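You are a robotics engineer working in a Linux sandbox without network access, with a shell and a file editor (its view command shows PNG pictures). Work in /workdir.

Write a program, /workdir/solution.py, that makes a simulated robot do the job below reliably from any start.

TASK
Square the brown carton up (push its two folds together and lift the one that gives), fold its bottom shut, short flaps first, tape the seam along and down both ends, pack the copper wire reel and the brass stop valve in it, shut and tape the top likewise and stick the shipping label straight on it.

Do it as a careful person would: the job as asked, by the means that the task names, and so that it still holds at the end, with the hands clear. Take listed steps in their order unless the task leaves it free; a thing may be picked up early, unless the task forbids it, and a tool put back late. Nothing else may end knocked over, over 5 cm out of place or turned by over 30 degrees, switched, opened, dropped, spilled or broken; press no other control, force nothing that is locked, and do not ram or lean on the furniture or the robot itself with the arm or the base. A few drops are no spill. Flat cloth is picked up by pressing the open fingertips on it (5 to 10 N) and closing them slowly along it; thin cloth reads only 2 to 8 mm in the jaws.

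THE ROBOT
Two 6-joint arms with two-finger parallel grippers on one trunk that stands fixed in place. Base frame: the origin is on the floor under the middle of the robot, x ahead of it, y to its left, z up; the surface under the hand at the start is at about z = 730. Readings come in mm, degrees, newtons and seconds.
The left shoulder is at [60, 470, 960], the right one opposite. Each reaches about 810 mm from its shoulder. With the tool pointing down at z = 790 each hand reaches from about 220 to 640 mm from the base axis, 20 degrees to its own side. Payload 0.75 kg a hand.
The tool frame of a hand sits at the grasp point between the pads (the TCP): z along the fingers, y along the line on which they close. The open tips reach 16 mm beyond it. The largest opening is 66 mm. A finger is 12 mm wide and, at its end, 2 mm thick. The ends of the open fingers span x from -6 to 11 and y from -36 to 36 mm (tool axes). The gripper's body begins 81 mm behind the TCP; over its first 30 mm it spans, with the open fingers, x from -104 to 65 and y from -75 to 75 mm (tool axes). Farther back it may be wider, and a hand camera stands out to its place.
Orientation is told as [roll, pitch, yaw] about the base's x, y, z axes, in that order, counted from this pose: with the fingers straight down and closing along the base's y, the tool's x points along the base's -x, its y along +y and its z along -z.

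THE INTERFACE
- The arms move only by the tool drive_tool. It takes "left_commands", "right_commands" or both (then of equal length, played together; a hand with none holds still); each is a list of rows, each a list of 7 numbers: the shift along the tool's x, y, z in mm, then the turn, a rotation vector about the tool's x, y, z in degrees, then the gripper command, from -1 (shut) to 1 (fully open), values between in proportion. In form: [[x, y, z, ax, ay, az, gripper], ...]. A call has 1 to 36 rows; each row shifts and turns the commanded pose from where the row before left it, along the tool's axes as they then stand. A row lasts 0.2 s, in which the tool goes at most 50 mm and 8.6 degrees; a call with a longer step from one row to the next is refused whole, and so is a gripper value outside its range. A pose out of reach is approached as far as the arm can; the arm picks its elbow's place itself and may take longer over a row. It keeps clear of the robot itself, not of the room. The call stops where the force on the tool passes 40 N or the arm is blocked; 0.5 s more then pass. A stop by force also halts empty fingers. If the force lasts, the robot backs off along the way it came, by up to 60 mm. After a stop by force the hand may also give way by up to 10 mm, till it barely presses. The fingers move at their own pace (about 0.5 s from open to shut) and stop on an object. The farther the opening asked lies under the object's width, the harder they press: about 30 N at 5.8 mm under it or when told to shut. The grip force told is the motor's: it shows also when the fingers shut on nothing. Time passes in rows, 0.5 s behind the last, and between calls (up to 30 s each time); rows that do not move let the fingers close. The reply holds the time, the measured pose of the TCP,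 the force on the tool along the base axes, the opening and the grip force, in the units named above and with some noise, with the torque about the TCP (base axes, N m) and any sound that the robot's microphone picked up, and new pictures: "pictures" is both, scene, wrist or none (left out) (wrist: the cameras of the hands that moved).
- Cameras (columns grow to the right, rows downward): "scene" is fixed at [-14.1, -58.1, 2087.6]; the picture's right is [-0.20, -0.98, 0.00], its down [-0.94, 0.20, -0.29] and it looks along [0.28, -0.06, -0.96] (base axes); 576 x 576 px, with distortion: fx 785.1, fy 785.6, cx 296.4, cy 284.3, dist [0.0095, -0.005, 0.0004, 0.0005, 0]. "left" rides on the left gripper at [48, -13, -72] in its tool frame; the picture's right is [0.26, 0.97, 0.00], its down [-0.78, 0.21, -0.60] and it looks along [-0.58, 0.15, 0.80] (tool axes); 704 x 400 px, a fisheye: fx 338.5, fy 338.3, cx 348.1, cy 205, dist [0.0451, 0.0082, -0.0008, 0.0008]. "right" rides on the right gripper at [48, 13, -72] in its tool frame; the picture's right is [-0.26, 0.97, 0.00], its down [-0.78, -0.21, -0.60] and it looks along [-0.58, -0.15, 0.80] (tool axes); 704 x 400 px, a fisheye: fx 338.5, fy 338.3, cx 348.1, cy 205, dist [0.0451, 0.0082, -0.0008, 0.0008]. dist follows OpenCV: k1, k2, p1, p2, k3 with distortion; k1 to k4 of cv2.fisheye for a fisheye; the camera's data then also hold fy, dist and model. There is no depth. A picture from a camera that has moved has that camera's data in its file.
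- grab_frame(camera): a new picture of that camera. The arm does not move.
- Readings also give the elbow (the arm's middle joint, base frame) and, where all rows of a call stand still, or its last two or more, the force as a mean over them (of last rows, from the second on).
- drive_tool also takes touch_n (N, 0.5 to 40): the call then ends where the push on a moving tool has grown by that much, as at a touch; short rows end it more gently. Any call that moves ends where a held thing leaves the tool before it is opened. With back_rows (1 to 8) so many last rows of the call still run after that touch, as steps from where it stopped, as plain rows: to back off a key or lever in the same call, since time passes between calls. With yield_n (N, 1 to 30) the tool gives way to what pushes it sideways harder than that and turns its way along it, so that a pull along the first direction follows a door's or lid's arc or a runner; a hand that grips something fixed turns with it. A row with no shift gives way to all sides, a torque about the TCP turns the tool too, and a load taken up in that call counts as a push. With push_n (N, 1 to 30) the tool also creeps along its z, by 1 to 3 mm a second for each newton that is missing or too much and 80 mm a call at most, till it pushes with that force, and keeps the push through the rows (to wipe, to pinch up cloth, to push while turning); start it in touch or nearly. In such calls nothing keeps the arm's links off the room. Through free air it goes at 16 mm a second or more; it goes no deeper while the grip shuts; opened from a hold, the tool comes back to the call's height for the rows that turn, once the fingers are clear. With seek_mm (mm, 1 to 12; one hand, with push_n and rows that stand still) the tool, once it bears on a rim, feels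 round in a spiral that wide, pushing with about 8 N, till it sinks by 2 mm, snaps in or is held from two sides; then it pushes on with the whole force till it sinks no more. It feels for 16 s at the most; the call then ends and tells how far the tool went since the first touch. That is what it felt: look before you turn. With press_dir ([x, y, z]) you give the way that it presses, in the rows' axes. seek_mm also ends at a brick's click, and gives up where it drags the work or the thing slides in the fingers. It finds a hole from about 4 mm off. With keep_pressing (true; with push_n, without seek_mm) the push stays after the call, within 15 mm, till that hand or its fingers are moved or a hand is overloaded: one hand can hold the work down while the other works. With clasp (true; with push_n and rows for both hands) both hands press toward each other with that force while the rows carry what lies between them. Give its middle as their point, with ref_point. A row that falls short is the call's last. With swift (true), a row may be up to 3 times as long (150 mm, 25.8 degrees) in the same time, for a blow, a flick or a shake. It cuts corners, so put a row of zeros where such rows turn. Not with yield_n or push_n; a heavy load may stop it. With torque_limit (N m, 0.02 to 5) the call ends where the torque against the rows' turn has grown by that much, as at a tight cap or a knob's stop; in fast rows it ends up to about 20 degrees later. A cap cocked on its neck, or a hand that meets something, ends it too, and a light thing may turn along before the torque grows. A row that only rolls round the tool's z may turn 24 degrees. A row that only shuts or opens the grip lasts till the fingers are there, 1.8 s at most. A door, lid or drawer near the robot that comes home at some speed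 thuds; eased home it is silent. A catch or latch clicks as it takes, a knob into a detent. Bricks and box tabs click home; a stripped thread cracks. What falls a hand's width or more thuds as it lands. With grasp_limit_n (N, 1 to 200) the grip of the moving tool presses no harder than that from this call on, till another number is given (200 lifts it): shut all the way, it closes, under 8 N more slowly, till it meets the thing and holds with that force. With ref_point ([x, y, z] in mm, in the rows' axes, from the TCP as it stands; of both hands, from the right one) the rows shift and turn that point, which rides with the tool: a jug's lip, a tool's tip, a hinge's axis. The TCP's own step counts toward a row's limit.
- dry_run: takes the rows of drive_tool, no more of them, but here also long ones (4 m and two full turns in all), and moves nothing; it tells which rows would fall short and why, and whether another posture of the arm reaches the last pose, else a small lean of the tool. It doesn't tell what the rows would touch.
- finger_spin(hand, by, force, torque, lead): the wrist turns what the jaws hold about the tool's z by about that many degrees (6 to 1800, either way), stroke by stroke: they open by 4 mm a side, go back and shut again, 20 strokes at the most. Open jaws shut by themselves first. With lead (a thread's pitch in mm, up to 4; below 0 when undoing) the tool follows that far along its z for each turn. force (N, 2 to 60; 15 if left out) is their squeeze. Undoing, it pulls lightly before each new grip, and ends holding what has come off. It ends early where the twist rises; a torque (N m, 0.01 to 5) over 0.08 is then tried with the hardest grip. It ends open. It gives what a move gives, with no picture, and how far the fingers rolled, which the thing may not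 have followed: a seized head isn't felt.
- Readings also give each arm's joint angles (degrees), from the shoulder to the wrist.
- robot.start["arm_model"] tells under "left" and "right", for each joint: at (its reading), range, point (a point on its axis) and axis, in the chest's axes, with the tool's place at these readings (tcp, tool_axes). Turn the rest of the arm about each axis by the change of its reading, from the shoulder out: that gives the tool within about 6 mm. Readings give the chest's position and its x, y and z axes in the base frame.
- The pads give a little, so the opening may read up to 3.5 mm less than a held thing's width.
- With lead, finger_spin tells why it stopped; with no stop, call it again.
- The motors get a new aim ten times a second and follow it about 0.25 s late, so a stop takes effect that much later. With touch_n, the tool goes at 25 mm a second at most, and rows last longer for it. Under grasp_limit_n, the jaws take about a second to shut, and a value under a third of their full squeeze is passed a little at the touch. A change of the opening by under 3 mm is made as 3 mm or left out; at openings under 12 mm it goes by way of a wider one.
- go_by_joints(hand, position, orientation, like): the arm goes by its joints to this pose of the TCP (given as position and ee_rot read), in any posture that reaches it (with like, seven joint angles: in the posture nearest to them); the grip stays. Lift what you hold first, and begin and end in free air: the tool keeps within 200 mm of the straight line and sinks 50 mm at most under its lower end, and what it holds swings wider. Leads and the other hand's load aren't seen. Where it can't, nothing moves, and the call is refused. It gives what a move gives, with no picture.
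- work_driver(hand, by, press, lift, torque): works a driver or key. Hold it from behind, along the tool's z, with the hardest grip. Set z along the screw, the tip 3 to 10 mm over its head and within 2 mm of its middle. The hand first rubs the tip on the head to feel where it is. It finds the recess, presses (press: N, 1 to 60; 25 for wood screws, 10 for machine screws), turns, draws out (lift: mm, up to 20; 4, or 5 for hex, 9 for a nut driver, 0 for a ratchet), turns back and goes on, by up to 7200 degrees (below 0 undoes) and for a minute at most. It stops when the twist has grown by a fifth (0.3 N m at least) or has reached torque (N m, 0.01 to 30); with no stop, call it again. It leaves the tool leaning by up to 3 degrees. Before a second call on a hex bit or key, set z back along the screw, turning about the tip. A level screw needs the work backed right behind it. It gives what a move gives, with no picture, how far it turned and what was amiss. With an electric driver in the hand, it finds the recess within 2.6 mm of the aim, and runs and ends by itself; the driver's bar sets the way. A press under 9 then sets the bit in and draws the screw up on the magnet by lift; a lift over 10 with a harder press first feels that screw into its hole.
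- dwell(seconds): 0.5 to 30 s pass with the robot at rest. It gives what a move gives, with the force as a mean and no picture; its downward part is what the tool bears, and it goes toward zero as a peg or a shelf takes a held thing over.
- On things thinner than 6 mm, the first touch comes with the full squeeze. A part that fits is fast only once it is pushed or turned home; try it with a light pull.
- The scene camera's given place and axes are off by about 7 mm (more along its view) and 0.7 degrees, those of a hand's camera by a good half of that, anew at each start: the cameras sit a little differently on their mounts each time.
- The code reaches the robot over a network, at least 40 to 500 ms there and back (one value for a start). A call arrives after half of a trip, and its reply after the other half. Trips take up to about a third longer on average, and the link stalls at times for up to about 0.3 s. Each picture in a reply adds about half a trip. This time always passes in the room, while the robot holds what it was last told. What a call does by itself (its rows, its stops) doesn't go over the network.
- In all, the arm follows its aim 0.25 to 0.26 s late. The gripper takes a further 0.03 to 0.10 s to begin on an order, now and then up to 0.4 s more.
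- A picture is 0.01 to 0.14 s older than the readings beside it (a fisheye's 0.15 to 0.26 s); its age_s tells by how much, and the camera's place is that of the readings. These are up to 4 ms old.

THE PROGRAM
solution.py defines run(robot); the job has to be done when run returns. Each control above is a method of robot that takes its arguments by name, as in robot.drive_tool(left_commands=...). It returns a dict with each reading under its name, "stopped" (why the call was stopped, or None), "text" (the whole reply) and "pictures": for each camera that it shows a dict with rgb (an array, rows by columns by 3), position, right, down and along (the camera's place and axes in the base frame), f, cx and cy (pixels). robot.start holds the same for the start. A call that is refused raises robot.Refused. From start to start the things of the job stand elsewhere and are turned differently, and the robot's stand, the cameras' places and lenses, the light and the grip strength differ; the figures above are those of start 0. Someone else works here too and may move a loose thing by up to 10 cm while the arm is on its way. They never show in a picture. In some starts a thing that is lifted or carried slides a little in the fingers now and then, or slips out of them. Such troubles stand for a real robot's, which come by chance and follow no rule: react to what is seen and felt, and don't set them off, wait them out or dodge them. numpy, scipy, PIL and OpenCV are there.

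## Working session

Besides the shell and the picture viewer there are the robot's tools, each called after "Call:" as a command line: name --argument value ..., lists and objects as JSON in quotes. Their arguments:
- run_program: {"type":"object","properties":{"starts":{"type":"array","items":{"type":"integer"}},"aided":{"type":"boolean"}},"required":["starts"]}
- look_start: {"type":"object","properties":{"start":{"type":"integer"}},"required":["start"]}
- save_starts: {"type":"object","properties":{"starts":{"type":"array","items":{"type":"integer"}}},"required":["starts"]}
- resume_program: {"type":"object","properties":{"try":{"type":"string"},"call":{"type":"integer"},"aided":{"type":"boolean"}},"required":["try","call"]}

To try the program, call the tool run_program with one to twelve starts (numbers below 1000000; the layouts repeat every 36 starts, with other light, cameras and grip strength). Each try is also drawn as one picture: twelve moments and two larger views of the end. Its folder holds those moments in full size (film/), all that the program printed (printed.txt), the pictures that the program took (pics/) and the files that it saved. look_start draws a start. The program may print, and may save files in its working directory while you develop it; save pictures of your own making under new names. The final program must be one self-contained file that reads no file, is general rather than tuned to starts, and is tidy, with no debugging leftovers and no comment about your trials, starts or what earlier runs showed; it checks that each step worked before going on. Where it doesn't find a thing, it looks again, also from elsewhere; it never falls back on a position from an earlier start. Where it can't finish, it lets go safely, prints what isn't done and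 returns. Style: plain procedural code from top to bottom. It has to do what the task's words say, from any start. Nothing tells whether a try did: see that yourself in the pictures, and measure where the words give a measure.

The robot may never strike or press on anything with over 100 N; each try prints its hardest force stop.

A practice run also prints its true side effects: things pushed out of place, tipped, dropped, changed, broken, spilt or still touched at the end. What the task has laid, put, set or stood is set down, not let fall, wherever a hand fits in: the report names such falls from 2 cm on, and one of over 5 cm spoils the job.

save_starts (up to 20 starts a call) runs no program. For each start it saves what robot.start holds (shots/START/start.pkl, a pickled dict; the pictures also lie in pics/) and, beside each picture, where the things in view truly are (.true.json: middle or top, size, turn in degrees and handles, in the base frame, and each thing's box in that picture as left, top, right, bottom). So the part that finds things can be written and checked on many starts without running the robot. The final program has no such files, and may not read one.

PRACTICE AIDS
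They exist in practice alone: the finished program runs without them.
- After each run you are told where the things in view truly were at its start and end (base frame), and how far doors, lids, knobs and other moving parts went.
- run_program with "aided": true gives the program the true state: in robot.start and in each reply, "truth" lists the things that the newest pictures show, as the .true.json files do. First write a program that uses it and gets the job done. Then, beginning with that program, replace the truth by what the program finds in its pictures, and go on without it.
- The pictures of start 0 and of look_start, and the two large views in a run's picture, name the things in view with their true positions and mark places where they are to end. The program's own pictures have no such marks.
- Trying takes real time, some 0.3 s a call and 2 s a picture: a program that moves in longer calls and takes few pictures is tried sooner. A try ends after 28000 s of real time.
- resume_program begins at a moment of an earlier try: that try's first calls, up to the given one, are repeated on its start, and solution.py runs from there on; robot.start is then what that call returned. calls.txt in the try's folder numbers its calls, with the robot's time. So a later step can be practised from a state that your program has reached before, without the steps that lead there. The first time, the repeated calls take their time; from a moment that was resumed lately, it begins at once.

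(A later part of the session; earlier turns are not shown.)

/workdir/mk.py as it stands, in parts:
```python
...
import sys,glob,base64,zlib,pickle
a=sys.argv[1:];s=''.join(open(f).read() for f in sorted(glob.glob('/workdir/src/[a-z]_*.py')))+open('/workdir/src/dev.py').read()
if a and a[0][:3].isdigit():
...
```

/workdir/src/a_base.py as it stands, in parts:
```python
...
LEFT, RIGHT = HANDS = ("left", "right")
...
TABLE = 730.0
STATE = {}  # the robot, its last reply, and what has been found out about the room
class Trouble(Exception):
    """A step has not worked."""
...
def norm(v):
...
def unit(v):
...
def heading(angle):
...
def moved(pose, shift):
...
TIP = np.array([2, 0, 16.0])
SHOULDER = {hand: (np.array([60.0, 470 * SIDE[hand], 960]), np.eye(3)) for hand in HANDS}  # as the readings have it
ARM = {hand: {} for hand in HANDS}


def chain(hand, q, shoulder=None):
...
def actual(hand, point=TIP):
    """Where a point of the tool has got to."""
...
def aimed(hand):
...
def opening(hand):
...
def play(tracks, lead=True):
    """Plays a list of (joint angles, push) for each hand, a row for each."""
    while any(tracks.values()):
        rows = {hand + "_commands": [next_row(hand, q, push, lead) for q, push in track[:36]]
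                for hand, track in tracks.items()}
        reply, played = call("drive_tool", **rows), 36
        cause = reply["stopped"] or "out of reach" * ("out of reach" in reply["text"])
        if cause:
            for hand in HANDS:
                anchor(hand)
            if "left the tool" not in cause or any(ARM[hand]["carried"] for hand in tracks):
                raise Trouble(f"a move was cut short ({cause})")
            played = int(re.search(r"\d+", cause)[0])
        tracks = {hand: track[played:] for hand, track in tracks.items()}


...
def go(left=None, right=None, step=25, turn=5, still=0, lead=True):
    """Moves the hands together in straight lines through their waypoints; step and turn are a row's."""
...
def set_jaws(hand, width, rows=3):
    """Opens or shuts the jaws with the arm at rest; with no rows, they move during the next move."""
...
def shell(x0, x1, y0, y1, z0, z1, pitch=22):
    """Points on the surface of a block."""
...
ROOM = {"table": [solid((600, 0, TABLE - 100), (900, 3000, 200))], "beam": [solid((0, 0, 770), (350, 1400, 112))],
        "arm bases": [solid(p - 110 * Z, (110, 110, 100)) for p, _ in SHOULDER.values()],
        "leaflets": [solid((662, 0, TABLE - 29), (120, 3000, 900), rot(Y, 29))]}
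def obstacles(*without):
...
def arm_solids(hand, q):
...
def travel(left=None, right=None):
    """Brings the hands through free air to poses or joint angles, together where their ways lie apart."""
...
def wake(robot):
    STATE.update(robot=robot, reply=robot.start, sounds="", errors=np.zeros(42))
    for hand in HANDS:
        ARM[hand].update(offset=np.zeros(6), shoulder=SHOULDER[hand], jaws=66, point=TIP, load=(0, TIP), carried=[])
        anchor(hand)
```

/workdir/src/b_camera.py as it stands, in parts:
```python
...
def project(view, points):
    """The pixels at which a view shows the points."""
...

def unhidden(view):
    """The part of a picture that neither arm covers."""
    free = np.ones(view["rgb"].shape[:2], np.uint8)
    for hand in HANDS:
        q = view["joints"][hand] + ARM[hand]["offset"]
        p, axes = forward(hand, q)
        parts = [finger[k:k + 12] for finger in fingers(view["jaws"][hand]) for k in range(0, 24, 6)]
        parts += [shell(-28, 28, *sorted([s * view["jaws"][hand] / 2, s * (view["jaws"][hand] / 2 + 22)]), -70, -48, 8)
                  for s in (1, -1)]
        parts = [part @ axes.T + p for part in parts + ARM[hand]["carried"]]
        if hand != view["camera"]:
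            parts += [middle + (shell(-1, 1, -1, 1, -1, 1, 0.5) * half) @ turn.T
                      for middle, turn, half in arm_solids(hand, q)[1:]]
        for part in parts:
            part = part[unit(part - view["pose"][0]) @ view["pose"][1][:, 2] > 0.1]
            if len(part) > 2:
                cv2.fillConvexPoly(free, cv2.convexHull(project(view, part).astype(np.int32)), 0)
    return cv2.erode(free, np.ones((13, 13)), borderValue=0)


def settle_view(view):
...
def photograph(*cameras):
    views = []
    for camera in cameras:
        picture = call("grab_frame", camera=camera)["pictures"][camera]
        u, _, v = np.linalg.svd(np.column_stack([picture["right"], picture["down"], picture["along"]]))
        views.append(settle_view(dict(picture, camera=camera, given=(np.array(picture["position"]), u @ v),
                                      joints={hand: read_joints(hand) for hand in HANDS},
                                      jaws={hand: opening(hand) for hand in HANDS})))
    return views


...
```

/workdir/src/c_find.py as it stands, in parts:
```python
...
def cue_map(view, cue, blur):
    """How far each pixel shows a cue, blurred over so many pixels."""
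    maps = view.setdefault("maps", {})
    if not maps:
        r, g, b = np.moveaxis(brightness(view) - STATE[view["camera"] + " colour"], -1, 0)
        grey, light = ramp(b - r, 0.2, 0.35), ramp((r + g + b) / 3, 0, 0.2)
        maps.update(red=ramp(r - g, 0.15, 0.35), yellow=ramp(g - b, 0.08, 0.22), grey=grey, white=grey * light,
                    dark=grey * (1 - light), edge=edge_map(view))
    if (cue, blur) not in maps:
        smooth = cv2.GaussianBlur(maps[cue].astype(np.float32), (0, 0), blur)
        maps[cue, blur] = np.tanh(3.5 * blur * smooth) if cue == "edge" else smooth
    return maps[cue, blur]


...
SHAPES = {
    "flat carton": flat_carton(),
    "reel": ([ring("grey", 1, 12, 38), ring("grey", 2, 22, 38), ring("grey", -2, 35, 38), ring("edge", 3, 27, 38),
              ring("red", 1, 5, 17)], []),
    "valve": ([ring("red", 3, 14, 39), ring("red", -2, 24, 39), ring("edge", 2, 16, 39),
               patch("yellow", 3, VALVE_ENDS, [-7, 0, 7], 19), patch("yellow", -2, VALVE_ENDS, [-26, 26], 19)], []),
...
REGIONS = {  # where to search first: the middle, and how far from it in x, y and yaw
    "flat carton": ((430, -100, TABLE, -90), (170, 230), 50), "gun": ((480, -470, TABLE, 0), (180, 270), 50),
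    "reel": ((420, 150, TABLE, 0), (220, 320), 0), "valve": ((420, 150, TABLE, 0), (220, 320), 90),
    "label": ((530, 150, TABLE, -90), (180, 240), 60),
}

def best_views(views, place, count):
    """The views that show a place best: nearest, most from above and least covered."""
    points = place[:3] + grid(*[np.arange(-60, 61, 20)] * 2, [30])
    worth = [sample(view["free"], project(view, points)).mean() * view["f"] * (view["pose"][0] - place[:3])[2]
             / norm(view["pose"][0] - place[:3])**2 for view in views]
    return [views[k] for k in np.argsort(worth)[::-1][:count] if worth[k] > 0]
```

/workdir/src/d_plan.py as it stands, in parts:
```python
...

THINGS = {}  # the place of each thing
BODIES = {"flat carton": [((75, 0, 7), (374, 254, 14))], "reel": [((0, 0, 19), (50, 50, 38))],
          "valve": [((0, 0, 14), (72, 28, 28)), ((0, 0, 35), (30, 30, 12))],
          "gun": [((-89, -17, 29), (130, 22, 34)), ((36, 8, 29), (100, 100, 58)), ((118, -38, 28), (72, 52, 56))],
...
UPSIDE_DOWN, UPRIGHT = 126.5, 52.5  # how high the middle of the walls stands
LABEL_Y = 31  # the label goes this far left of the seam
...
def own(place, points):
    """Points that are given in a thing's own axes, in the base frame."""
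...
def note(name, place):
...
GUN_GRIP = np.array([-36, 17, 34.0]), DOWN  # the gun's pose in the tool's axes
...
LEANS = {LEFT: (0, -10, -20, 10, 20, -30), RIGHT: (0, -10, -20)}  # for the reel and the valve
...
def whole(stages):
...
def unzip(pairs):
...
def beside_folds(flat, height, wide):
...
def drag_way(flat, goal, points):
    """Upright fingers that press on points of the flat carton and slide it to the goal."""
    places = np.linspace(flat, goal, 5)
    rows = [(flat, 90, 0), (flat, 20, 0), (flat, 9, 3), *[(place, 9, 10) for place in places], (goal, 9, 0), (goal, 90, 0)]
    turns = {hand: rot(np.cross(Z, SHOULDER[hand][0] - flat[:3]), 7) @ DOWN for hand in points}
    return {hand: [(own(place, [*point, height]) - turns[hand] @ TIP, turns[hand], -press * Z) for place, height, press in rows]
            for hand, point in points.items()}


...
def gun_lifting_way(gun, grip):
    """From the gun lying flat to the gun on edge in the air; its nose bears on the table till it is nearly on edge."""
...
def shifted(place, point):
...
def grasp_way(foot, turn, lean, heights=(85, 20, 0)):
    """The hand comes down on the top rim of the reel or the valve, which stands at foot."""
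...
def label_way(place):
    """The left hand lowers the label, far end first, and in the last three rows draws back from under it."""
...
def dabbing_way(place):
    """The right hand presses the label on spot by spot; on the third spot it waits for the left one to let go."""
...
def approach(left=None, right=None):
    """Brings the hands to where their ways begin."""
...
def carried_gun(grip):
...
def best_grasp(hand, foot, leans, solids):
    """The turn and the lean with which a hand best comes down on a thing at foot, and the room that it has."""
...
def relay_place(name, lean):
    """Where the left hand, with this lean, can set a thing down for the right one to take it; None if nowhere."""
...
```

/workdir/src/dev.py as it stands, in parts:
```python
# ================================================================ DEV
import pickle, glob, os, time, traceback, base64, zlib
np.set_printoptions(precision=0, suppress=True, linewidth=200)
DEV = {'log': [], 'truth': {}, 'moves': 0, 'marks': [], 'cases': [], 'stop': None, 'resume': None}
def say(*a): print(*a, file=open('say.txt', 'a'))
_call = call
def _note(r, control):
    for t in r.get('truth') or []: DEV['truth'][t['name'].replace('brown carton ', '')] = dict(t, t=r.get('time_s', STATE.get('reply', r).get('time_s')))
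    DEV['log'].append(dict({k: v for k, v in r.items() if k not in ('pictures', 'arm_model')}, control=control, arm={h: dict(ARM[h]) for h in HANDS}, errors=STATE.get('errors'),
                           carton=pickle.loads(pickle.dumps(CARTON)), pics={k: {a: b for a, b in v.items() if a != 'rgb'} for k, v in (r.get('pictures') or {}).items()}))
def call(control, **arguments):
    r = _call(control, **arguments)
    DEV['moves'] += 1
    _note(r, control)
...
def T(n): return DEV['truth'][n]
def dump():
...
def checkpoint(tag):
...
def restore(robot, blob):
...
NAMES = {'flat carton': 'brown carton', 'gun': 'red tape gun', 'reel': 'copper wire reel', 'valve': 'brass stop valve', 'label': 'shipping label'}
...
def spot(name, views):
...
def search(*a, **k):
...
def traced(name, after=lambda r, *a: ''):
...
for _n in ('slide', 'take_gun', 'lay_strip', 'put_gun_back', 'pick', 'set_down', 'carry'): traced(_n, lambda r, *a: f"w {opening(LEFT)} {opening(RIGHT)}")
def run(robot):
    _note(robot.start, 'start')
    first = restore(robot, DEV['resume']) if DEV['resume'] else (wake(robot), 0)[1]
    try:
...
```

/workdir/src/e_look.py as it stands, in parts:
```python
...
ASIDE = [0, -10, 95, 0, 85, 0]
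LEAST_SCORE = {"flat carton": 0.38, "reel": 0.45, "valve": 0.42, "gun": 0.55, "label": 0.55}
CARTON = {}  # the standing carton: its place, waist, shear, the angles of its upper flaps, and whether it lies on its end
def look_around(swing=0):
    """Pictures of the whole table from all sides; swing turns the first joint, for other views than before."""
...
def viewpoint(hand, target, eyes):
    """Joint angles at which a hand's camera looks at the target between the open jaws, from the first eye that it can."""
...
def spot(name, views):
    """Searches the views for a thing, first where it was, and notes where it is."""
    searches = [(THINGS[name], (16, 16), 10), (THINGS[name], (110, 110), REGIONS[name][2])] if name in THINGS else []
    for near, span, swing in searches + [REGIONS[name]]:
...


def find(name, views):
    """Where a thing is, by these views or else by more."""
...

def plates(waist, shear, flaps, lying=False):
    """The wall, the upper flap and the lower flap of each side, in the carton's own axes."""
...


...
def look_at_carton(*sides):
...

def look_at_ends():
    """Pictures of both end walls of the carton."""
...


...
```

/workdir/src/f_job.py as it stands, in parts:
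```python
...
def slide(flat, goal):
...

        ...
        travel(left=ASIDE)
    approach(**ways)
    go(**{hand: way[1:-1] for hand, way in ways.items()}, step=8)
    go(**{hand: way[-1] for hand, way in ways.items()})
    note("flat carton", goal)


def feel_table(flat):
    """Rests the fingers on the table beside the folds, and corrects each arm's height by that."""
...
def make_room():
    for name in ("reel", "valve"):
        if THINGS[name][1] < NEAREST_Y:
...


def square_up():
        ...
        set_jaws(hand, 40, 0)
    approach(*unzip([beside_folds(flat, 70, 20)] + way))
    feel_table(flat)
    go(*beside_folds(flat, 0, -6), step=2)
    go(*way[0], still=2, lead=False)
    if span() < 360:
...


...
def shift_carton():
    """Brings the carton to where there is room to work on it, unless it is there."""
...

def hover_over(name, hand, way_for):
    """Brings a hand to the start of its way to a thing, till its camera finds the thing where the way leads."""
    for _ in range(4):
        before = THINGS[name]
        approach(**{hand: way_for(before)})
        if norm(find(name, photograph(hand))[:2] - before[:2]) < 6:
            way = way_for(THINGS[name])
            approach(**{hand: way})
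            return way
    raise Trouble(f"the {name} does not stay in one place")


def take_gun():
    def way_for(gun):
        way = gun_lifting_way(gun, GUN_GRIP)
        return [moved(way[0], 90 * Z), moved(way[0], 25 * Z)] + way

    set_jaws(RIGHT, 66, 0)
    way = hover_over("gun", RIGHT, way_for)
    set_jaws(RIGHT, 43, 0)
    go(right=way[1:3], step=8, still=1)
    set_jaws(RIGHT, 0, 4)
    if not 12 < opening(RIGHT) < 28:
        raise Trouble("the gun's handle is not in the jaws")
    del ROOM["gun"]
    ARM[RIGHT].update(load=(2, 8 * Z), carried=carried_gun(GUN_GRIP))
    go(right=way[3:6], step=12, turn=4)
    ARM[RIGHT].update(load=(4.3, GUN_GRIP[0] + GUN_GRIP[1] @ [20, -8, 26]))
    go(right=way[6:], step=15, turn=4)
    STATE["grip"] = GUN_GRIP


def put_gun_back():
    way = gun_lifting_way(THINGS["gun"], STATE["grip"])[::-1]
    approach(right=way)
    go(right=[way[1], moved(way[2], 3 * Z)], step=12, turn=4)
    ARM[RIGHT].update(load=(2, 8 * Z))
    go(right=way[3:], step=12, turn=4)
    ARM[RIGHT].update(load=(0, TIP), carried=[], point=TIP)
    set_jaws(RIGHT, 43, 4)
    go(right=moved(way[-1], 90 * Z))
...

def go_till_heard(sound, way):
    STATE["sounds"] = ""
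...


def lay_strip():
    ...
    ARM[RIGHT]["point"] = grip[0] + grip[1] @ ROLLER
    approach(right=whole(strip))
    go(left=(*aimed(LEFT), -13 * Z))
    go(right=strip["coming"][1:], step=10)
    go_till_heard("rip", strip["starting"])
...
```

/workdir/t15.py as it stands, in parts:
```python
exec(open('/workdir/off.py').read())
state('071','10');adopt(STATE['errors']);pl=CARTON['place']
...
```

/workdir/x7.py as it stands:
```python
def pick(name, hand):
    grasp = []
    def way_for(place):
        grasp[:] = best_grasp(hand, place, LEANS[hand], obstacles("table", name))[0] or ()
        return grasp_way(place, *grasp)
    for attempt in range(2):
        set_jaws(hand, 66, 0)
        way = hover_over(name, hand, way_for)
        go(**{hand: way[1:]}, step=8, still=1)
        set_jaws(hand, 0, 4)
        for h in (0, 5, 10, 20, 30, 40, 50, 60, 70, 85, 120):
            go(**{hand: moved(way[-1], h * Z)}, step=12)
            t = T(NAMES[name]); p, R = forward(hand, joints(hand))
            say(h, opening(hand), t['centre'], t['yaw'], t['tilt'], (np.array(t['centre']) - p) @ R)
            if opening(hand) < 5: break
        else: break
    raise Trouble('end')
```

```bash
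cd /workdir
python3 - <<'E'
import re
def sub(f,a,b,n=1):
    s=open(f).read(); assert s.count(a)>=1,(f,a); open(f,'w').write(s.replace(a,b) if n==0 else s.replace(a,b,n))
A,C,D,E,F=[f'/workdir/src/{x}.py' for x in ('a_base','c_find','d_plan','e_look','f_job')]
s=open(C).read(); open(C,'w').write(s[:s.index('\n\ndef best_views')])
sub(A,'''ARM[hand].update(offset=np.zeros(6), shoulder=SHOULDER[hand], jaws=66, point=TIP, load=(0, TIP), carried=[])''','''ARM[hand].update(offset=np.zeros(6), shoulder=SHOULDER[hand], jaws=66, **EMPTY)''')
sub(A,'''ARM = {hand: {} for hand in HANDS}
''','''ARM = {hand: {} for hand in HANDS}
EMPTY = dict(held=None, carried=[], load=(0, TIP), point=TIP)  # what a hand holds, its outline, its weight, where it pushes
''')
sub(A,'''any(ARM[hand]["carried"] for hand in tracks)''','''any(ARM[hand]["held"] in ("gun", "reel", "valve") for hand in tracks)''')
sub(D,'''    rows = [(flat, 90, 0), (flat, 20, 0), (flat, 9, 3), *[(place, 9, 10) for place in places], (goal, 9, 0), (goal, 90, 0)]''',
'''    rows = [(flat, 90, 0), (flat, 20, 0), (flat, 10, 3), *[(place, 10, 10) for place in places], (goal, 10, 0), (goal, 90, 0)]''')
sub(F,'''    approach(**ways)
    go(**{hand: way[1:-1] for hand, way in ways.items()}, step=8)
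''','''    approach(**ways)
    if has_moved("flat carton", photograph(*HANDS, "scene")):
        return
    go(**{hand: way[1:3] for hand, way in ways.items()}, step=8, still=1)
    felt = {hand: (actual(hand)[2] - TABLE - 10) * Z for hand in ways}
    go(**{hand: [moved(pose, felt[hand]) for pose in way[3:-1]] for hand, way in ways.items()}, step=8)
''')
sub(F,'''    approach(*unzip([beside_folds(flat, 70, 20)] + way))
''','''    approach(*unzip([beside_folds(flat, 70, 20)] + way))
    if has_moved("flat carton", photograph(*HANDS, "scene")):
        raise Trouble("the carton has been moved")
''')
sub(E,'''def plates(''','''def has_moved(name, views):
    """Whether the views fail to show a thing where it was; if they show it elsewhere, that is noted."""
    before = THINGS[name]
    return not spot(name, views) or norm(THINGS[name][:2] - before[:2]) > 6


def plates(''')
E
grep -n "carried" src/*.py | grep -v "^src/a_base"
```

```text
src/b_camera.py:63:        parts = [part @ axes.T + p for part in parts + ARM[hand]["carried"]]
src/d_plan.py:284:def margins(hand, way, width, solids, carried=()):
src/d_plan.py:290:        yield gap(*outline(hand, q, width, list(carried)), solids)
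src/d_plan.py:338:def carried_gun(grip):
src/d_plan.py:352:    yield from margins(RIGHT, whole(strip_way(place, waist, GUN_GRIP)), 20, solids, carried_gun(GUN_GRIP))
src/f_job.py:199:    ARM[RIGHT].update(load=(2, 8 * Z), carried=carried_gun(GUN_GRIP))
src/f_job.py:212:    ARM[RIGHT].update(load=(0, TIP), carried=[], point=TIP)
src/f_job.py:295:    ARM[hand].update(carried=[shell(-36, 36, -36, 36, 10, 48)], load=(2, 30 * Z))
src/f_job.py:304:    ARM[hand].update(carried=[], load=(0, TIP))
src/f_job.py:343:    ARM[LEFT]["carried"] = [shell(-36, 40, -40, 0, 16, 114)]
src/f_job.py:347:    ARM[LEFT]["carried"] = []
```

```bash
cd /workdir; python3 - <<'E'
def sub(f,a,b):
    s=open(f).read(); assert s.count(a)==1,(f,a,s.count(a)); open(f,'w').write(s.replace(a,b))
A,B,C,D,E,F=[f'/workdir/src/{x}.py' for x in ('a_base','b_camera','c_find','d_plan','e_look','f_job')]
sub(B,'''def unhidden(view):
    """The part of a picture that neither arm covers."""
''','''def corners(solids):
    return [middle + (shell(-1, 1, -1, 1, -1, 1, 0.5) * half) @ axes.T for middle, axes, half in solids]


def blot(free, view, parts):
    """Takes the outlines of the parts out of a picture's mask."""
    for part in parts:
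        part = part[unit(part - view["pose"][0]) @ view["pose"][1][:, 2] > 0.1]
        if len(part) > 2:
            cv2.fillConvexPoly(free, cv2.convexHull(project(view, part).astype(np.int32)), 0)
    return free


def unhidden(view):
    """The part of a picture that neither arm covers."""
''')
s=open(B).read(); a=s.index('        parts = [part @ axes.T + p for part in parts + ARM'); b=s.index('    return cv2.erode(free')
open(B,'w').write(s[:a]+'''        blot(free, view, [part @ axes.T + p for part in parts + ARM[hand]["carried"]])
        if hand != view["camera"]:
            blot(free, view, corners(arm_solids(hand, q)[1:]))
'''+s[b:])
sub(E,'''    searches = [(THINGS[name], (16, 16), 10)''','''    views = [dict(view, free=blot(view["free"].copy(), view, corners(ROOM.get("carton", ())))) for view in views]
    searches = [(THINGS[name], (16, 16), 10)''')
sub(B,'''        views.append(settle_view(dict(picture, camera=camera, given=''','''        views.append(settle_view(dict(picture, camera=camera, maps={}, given=''')
sub(C,'''    maps = view.setdefault("maps", {})
''','''    maps = view["maps"]
''')
sub(E,'''def look_at_ends():''','''def look_inside():
    """Where the reel and the valve stand in the open carton, of those that are not known to be outside."""
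    place, found = CARTON["place"], {}
    set_jaws(RIGHT, 66, 0)
    travel(ASIDE, viewpoint(RIGHT, place[:3], [[0, -k, z] for z in (300, 330) for k in (10, 40)]))
    views = photograph(RIGHT)
    for name in {"reel", "valve"} - set(ROOM):
        foot, score = search(views, SHAPES[name], place + [0, 0, 8, 0], (85, 50), REGIONS[name][2], 9)
        STATE["score " + name] = score
        if score > LEAST_SCORE[name]:
            found[name] = foot
    return found


def look_at_ends():''')
s=open(F).read()
a=s.index('def hover_over'); b=s.index('def go_till_heard')
s=s[:a]+'''def hover_over(name, hand, way_for):
    """Brings a hand to the start of its way to a thing, till its camera finds the thing where the way leads."""
    for _ in range(3):
        approach(**{hand: way_for(THINGS[name])})
        if not has_moved(name, photograph(hand)):
            way = way_for(THINGS[name])
            approach(**{hand: way})
            return way
    raise Trouble(f"the {name} is not where it was")


def take_gun():
    def way_for(gun):
        way = gun_lifting_way(gun, GUN_GRIP)
        return [moved(way[0], 90 * Z), moved(way[0], 25 * Z)] + way

    set_jaws(RIGHT, 66, 0)
    way = hover_over("gun", RIGHT, way_for)
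    set_jaws(RIGHT, 43, 0)
    go(right=way[1:3], step=8, still=1)
    set_jaws(RIGHT, 0, 4)
    if not 12 < opening(RIGHT) < 28:
        set_jaws(RIGHT, 43)
        raise Trouble("the gun's handle is not in the jaws")
    del ROOM["gun"]
    STATE.setdefault("gun's place", THINGS["gun"])
    STATE["grip"] = GUN_GRIP
    photograph(RIGHT)
    ARM[RIGHT].update(held="gun", load=(2, 8 * Z), carried=carried_gun(GUN_GRIP))
    go(right=way[3:6], step=12, turn=4)
    ARM[RIGHT].update(load=(4.3, GUN_GRIP[0] + GUN_GRIP[1] @ [20, -8, 26]))
    go(right=way[6:], step=15, turn=4)


def put_gun_back():
    way = gun_lifting_way(STATE["gun's place"], STATE["grip"])[::-1]
    approach(right=way)
    go(right=[way[1], moved(way[2], 3 * Z)], step=12, turn=4)
    ARM[RIGHT].update(load=(2, 8 * Z))
    go(right=way[3:], step=12, turn=4)
    ARM[RIGHT].update(EMPTY)
    note("gun", STATE.pop("gun's place"))
    set_jaws(RIGHT, 43, 4)
    go(right=moved(way[-1], 90 * Z))


'''+s[b:]
s=s.replace('''    approach(right=whole(strip))
''','''    approach(right=whole(strip))
    photograph(*HANDS, "scene")
''')
a=s.index('def pick(')
s=s[:a]+'''def pick(name, hand):
    """Lifts the reel or the valve by its top rim; gives the hand's lean."""
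    grasp = []

    def way_for(place):
        grasp[:] = best_grasp(hand, place, LEANS[hand], obstacles("table", name))[0] or ()
        if not grasp:
            raise Trouble(f"the {hand} hand cannot get at the {name}")
        return grasp_way(place, *grasp)

    set_jaws(hand, 66, 0)
    way = hover_over(name, hand, way_for)
    go(**{hand: way[1:]}, step=8, still=1)
    set_jaws(hand, 0, 4)
    if abs(opening(hand) - {"reel": 53, "valve": 31}[name]) > 6:
        set_jaws(hand, 66)
        raise Trouble(f"the {name} is not in the jaws")
    del ROOM[name]
    STATE["way back"] = way
    ARM[hand].update(held=name, carried=[shell(-36, 36, -36, 36, 10, 48)], load=(2, 30 * Z))
    go(**{hand: way[1::-1]}, step=12)
    return grasp[1]


def set_down(hand, way):
    approach(**{hand: way})
    go(**{hand: way[1:-1]}, step=15)
    go(**{hand: way[-1]}, step=4, still=2)
    ARM[hand].update(EMPTY)
    set_jaws(hand, min(opening(hand) + 16, 66), 4)
    go(**{hand: way[-2::-1]}, step=15)


def pass_on(name):
    """The left hand brings a thing to where the right one can take it, if there is such a place."""
    grasp = best_grasp(LEFT, THINGS[name], LEANS[LEFT], obstacles("table", name))[0]
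    if grasp is None or relay_place(name, grasp[1]) is None:
        return
    travel(right=ASIDE)
    lean = pick(name, LEFT)
    foot = relay_place(name, lean)
    if foot is None:
        raise Trouble(f"there is no room to set the {name} down")
    set_down(LEFT, grasp_way(foot, *best_grasp(LEFT, foot, [lean], obstacles("table"))[0]))
    note(name, np.r_[foot[:3], THINGS[name][3]])


def pack():
    place = CARTON["place"]
    for name in sorted({"reel", "valve"} & set(ROOM), key=lambda name: norm(THINGS[name][:3] - SHOULDER[RIGHT][0])):
        if best_grasp(RIGHT, THINGS[name], LEANS[RIGHT], obstacles("table", name))[1] < 10:
            pass_on(name)
        travel(left=ASIDE)
        pick(name, RIGHT)
        x = {"reel": 32, "valve": -32}[name]
        set_down(RIGHT, grasp_way(own(place, [x, 0, 8]), place[3] + 180 * (x > 0), 0, (205, 20, 0)))
    if len(look_inside()) < 2:
        raise Trouble("the reel and the valve are not both in the carton")
    look_at_carton()


def peel_label():
    shift_carton()
    set_jaws(LEFT, 66, 0)
    travel(right=ASIDE)
    way = hover_over("label", LEFT, peeling_way)
    set_jaws(LEFT, 26, 0)
    go(left=way[1:4], step=6, still=1)
    set_jaws(LEFT, 0, 4)
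    go(left=way[4:], step=6)
    photograph(LEFT, "scene")
    ARM[LEFT].update(held="label", carried=[shell(-36, 40, -40, 0, 16, 114)])


def stick_label():
    laying, dabbing = label_way(CARTON["place"]), dabbing_way(CARTON["place"])
    held = ARM[LEFT]["held"]
    if held:
        approach(left=laying)
        go(left=laying[1:-3], step=4)
        ARM[LEFT].update(EMPTY)
    set_jaws(RIGHT, 0, 0)
    approach(right=dabbing)
    go(right=dabbing[1:12], step=8)
    if held:
        set_jaws(LEFT, 10, 0)
        go(left=laying[-3], still=2)
        go(left=laying[-2:], step=5)
    go(right=dabbing[12:], step=8)
    views = look_at_carton()
    middle = shifted(CARTON["place"], [0, LABEL_Y, UPRIGHT + 52.5 - 75]) - [0, 0, 0, 90]
    place, score = search(views, (SHAPES["label"][0][:2], []), middle, (24, 24), 16)
    STATE["label"] = place - middle, score
    if score < 0.5 or abs(place[3] - middle[3]) > 5:
        raise Trouble("the label does not lie flat and straight on the top")


def erect():
    make_room()
    square_up()


# ---------------------------------------------------------------- when something goes wrong

def draw_back(hand):
    """Takes a hand away from what it may be touching."""
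    p, axes = aimed(hand)
    away = [30 * Z] * 2 if ARM[hand]["held"] else [25 * unit(Z - axes[:, 2]), 40 * Z]
    with suppress(Trouble):
        go(**{hand: [(p, axes), (p + away[0], axes), (p + sum(away), axes)]}, step=8)


def let_go():
    """Puts back what the hands hold, but for the label, and takes them out of the way."""
    for hand in HANDS:
        name = ARM[hand]["held"]
        if name in ("gun", "reel", "valve") and opening(hand) < 8:
            note(name, THINGS[name] if name == "gun" else np.r_[actual(hand)[:2], THINGS[name][2:]])
            ARM[hand].update(EMPTY)
        draw_back(hand)
    for hand in HANDS:
        name = ARM[hand]["held"]
        if name == "gun":
            put_gun_back()
        elif name in ("reel", "valve"):
            set_down(hand, STATE["way back"])
            note(name, THINGS[name])
        if name != "label":
            set_jaws(hand, 66, 0)
    travel(ASIDE, ASIDE)


def take_stock():
    """Looks for everything anew."""
    if "carton" in ROOM:
        look_at_carton(*range(4))
    views = look_around()
    for name in set(SHAPES) & set(ROOM):
        if not spot(name, views) and name in ("reel", "valve") and "carton" in ROOM:
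            del ROOM[name]
    for name in {"reel", "valve"} - set(ROOM):
        if name not in look_inside():
            find(name, views)


def accomplish(step):
    """Tells whether a step has worked, in one of a few attempts."""
    for attempt in range(4):
        try:
            if attempt and step is not survey:
                take_stock()
            step()
            return True
        except (Trouble, STATE["robot"].Refused) as trouble:
            print(f"Trouble: {trouble}.")
            with suppress(Trouble, STATE["robot"].Refused):
                let_go()
    return False


STEPS = [("find the things", survey), ("square the carton up", erect),
         ("fold the bottom's short flaps", fold_flaps), ("shut and tape the bottom", tape_seam), ("turn the carton over", turn_over),
         ("open the top wide", spread_flaps), ("pack the reel and the valve", pack), ("fold the top's short flaps", fold_flaps),
         ("shut and tape the top", tape_seam), ("take the label", peel_label), ("stick the label on", stick_label)]


def run(robot):
    wake(robot)
    for done, (_, step) in enumerate(STEPS):
        if not accomplish(step):
            print("Not done: " + "; ".join(words for words, _ in STEPS[done:]) + ".")
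            return
    with suppress(Trouble):
        travel(ASIDE, ASIDE)
    print("The carton is packed, taped and labelled.")
'''
open(F,'w').write(s)
sub(A,'import re\n','import re\nfrom contextlib import suppress\n')
G='/workdir/src/dev.py'
s=open(G).read()
a=s.index('def run(robot)')
s=s[:a]+'''traced('look_inside', lambda r, *a: f"{ {k: v[:2] for k, v in r.items()} } {[round(STATE.get('score ' + n, 0), 2) for n in ('reel', 'valve')]} true {[(T(NAMES[n])['centre'], T(NAMES[n])['tilt']) for n in ('reel', 'valve')] if DEV['truth'] else ''}")
_let_go = let_go
def let_go():
    e = sys.exc_info()[1]; say('!!', str(e)[:110], [(f.name, f.lineno) for f in traceback.extract_tb(e.__traceback__) if f.name not in ('g', 'play', 'call')][1:])
    DEV['troubles'] = DEV.get('troubles', 0) + 1
    checkpoint(f"t{DEV['troubles']}"); dump()
    if DEV['troubles'] > DEV.get('most', 3): raise KeyboardInterrupt
    try: _let_go()
    except Exception as e: say('!! let_go', repr(e)[:110], [(f.name, f.lineno) for f in traceback.extract_tb(e.__traceback__)][1:]); raise
def print(*a, **k):
    if k: builtins.print(*a, **k)
def run(robot):
    _note(robot.start, 'start')
    first = restore(robot, DEV['resume']) if DEV['resume'] else (wake(robot), 0)[1]
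    try:
        if isinstance(first, str): first = STATE['step']; _let_go(); take_stock()
        for k, (words, step) in enumerate(STEPS):
            if k < first: continue
            STATE['step'] = k; checkpoint(k)
            if k == DEV['stop']: break
            if not accomplish(step): say('FAIL', words); break
        else: travel(ASIDE, ASIDE); checkpoint(len(STEPS))
    except BaseException as e: say('ERR', repr(e), [(f.name, f.lineno) for f in traceback.extract_tb(e.__traceback__)][1:]); checkpoint('err')
    finally: dump()
'''
s=s.replace('import pickle, glob,','import sys, builtins, pickle, glob,')
s=s.replace('''def _note(r, control):
''','''def _note(r, control):
    for t in r.get('truth') or []:
        o = DEV['truth'].get(t['name']); held = [ARM[h].get('held') for h in HANDS]
        if o and t['name'] in NAMES.values() and not any(NAMES.get(n) == t['name'] for n in held) and o.get('call') == DEV['moves'] - 1 and norm(np.subtract(t['centre'], o['centre'])) > 8:
            near = min(norm(np.array(STATE['reply'][h + '_position']) - t['centre']) for h in HANDS)
            if t['name'] != 'brown carton' or min(ARM[h]['jaws'] for h in HANDS) > 60: say(f"!! moved #{DEV['moves']} {t['name']} {o['centre']} {o['yaw']} -> {t['centre']} {t['yaw']} tilt {t['tilt']} hand {near:.0f}")
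''')
s=s.replace("= dict(t, t=r.get(","= dict(t, call=DEV['moves'], t=r.get(")
open(G,'w').write(s)
E
cat off.py; python3 mk.py
```

```text
"""offline helpers: exec this, then V=load(run)"""
import glob,json,pickle,sys,time
for f in sorted(glob.glob('/workdir/src/[a-z]_*.py')): exec(compile(open(f).read(),f,'exec'))
np.set_printoptions(precision=1,suppress=True,linewidth=200)
def reset():
    adopt(np.zeros(42))
    for h in HANDS: ARM[h].update(offset=np.zeros(6),jaws=66,point=TIP,load=(0,TIP),carried=[])
def load(run,errors=None):
    reset();D=pickle.load(open(f'/workdir/runs/{run}/log.pkl','rb'));V=[];truth={};pics={}
    if errors is not None: adopt(errors)
    for f in sorted(glob.glob(f'/workdir/runs/{run}/pics/*.json')):
        if 'true' in f: continue
        c=json.load(open(f));pics[(f.split('_')[-1][:-5],*np.round(c['position'],1),c['age_s'])]=f[:-5]+'.png'
    for i,r in enumerate(D['log']):
        if 'left_position' in r: STATE['reply']=r
        for t in r.get('truth') or []: truth[t['name'].replace('brown carton ','')]=t
        if r['control']!='grab_frame': continue
        for n,p in r['pics'].items():
            f=pics[(n,*np.round(p['position'],1),p['age_s'])]
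            u,_,v=np.linalg.svd(np.column_stack([p['right'],p['down'],p['along']]))
            for h in HANDS: ARM[h]['carried']=r['arm'][h]['carried']
            V.append(settle_view(dict(p,rgb=cv2.imread(f)[:,:,::-1].copy(),camera=n,given=(np.array(p['position']),u@v),joints={h:read_joints(h) for h in HANDS},jaws={h:opening(h) for h in HANDS},file=f,index=i,truth=dict(truth))))
    return V,truth
def sheet(tiles,cols,scale=1,out='/workdir/v/m.png'):
    tiles=[np.dstack([t]*3) if t.ndim==2 else t for t in tiles]
    h=max(t.shape[0] for t in tiles);w=max(t.shape[1] for t in tiles);W=np.zeros((h*((len(tiles)+cols-1)//cols),w*cols,3),np.uint8)
    for k,t in enumerate(tiles): W[k//cols*h:k//cols*h+t.shape[0],k%cols*w:k%cols*w+t.shape[1]]=t
    cv2.imwrite(out,cv2.resize(W[:,:,::-1],None,fx=scale,fy=scale,interpolation=cv2.INTER_AREA))
def state(run,tag):
    d=pickle.load(open(glob.glob(f'/workdir/runs/{run}*')[0]+f'/cp_{tag}.pkl','rb'));STATE.update(d['STATE'])
    for k,v in(('ARM',ARM),('ROOM',ROOM),('THINGS',THINGS),('CARTON',CARTON)): v.clear();v.update(d[k])
    return d
_roomiest=roomiest
def roomiest(*a):
    r=_roomiest(*a);STATE['margin']=r[1];return r
```

```bash
cd /workdir; python3 - <<'E'
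def sub(f,a,b):
    s=open(f).read(); assert s.count(a)==1,(f,a,s.count(a)); open(f,'w').write(s.replace(a,b))
A,B,C,D,E,F=[f'/workdir/src/{x}.py' for x in ('a_base','b_camera','c_find','d_plan','e_look','f_job')]
sub(E,'''    """Where the reel and the valve stand in the open carton, of those that are not known to be outside."""''','''    """Which of the reel and the valve stand in the open carton, and how far along it."""''')
sub(E,'''    for name in {"reel", "valve"} - set(ROOM):
        foot''','''    for name in GOODS:
        foot''')
sub(E,'''            found[name] = foot
''','''            found[name] = (foot - place)[:3] @ heading(place[3])
            ROOM.pop(name, None)
''')
sub(D,'''THINGS = {}  # the place of each thing
''','''THINGS = {}  # the place of each thing
GOODS = {"reel": 53, "valve": 31}  # what is to be packed, and the width of its top rim
''')
s=open(F).read()
a=s.index('def pack():'); b=s.index('def peel_label')
s=s[:a]+'''def pack():
    place, inside = CARTON["place"], look_inside()
    for name in sorted(set(GOODS) - set(inside), key=lambda name: norm(THINGS[name][:3] - SHOULDER[RIGHT][0])):
        if name not in ROOM:
            find(name, look_around())
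        if best_grasp(RIGHT, THINGS[name], LEANS[RIGHT], obstacles("table", name))[1] < 10:
            pass_on(name)
        travel(left=ASIDE)
        pick(name, RIGHT)
        x = inside[name] = -np.copysign(36, sum(inside.values())) if inside else 34 if name == "reel" else -34
        set_down(RIGHT, grasp_way(own(place, [x, 0, 8]), place[3] + 180 * (x > 0), 0, (205, 20, 0)))
    if len(look_inside()) < 2:
        raise Trouble("the reel and the valve are not both in the carton")
    look_at_carton()


'''+s[b:]
a=s.index('    for name in set(SHAPES) & set(ROOM):'); b=s.index('def accomplish')
s=s[:a]+'''    for name in set(SHAPES) & set(ROOM):
        spot(name, views)


'''+s[b:]
s=s.replace('{"reel": 53, "valve": 31}[name]','GOODS[name]').replace('for name in ("reel", "valve"):','for name in GOODS:').replace('name in ("reel", "valve")','name in GOODS').replace('("gun", "reel", "valve")','("gun", *GOODS)')
open(F,'w').write(s)
sub('/workdir/src/dev.py',"{ {k: v[:2] for k, v in r.items()} }","{ {k: round(v) for k, v in r.items()} }")
sub('/workdir/off.py',"jaws=66,point=TIP,load=(0,TIP),carried=[])","jaws=66,**EMPTY)")
sub('/workdir/off.py',"camera=n,","camera=n,maps={},")
E
python3 mk.py; python3 -c "
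import pyflakes" 2>&1
```

```text
Traceback (most recent call last):
  File "<string>", line 2, in <module>
    import pyflakes
ModuleNotFoundError: No module named 'pyflakes'
```

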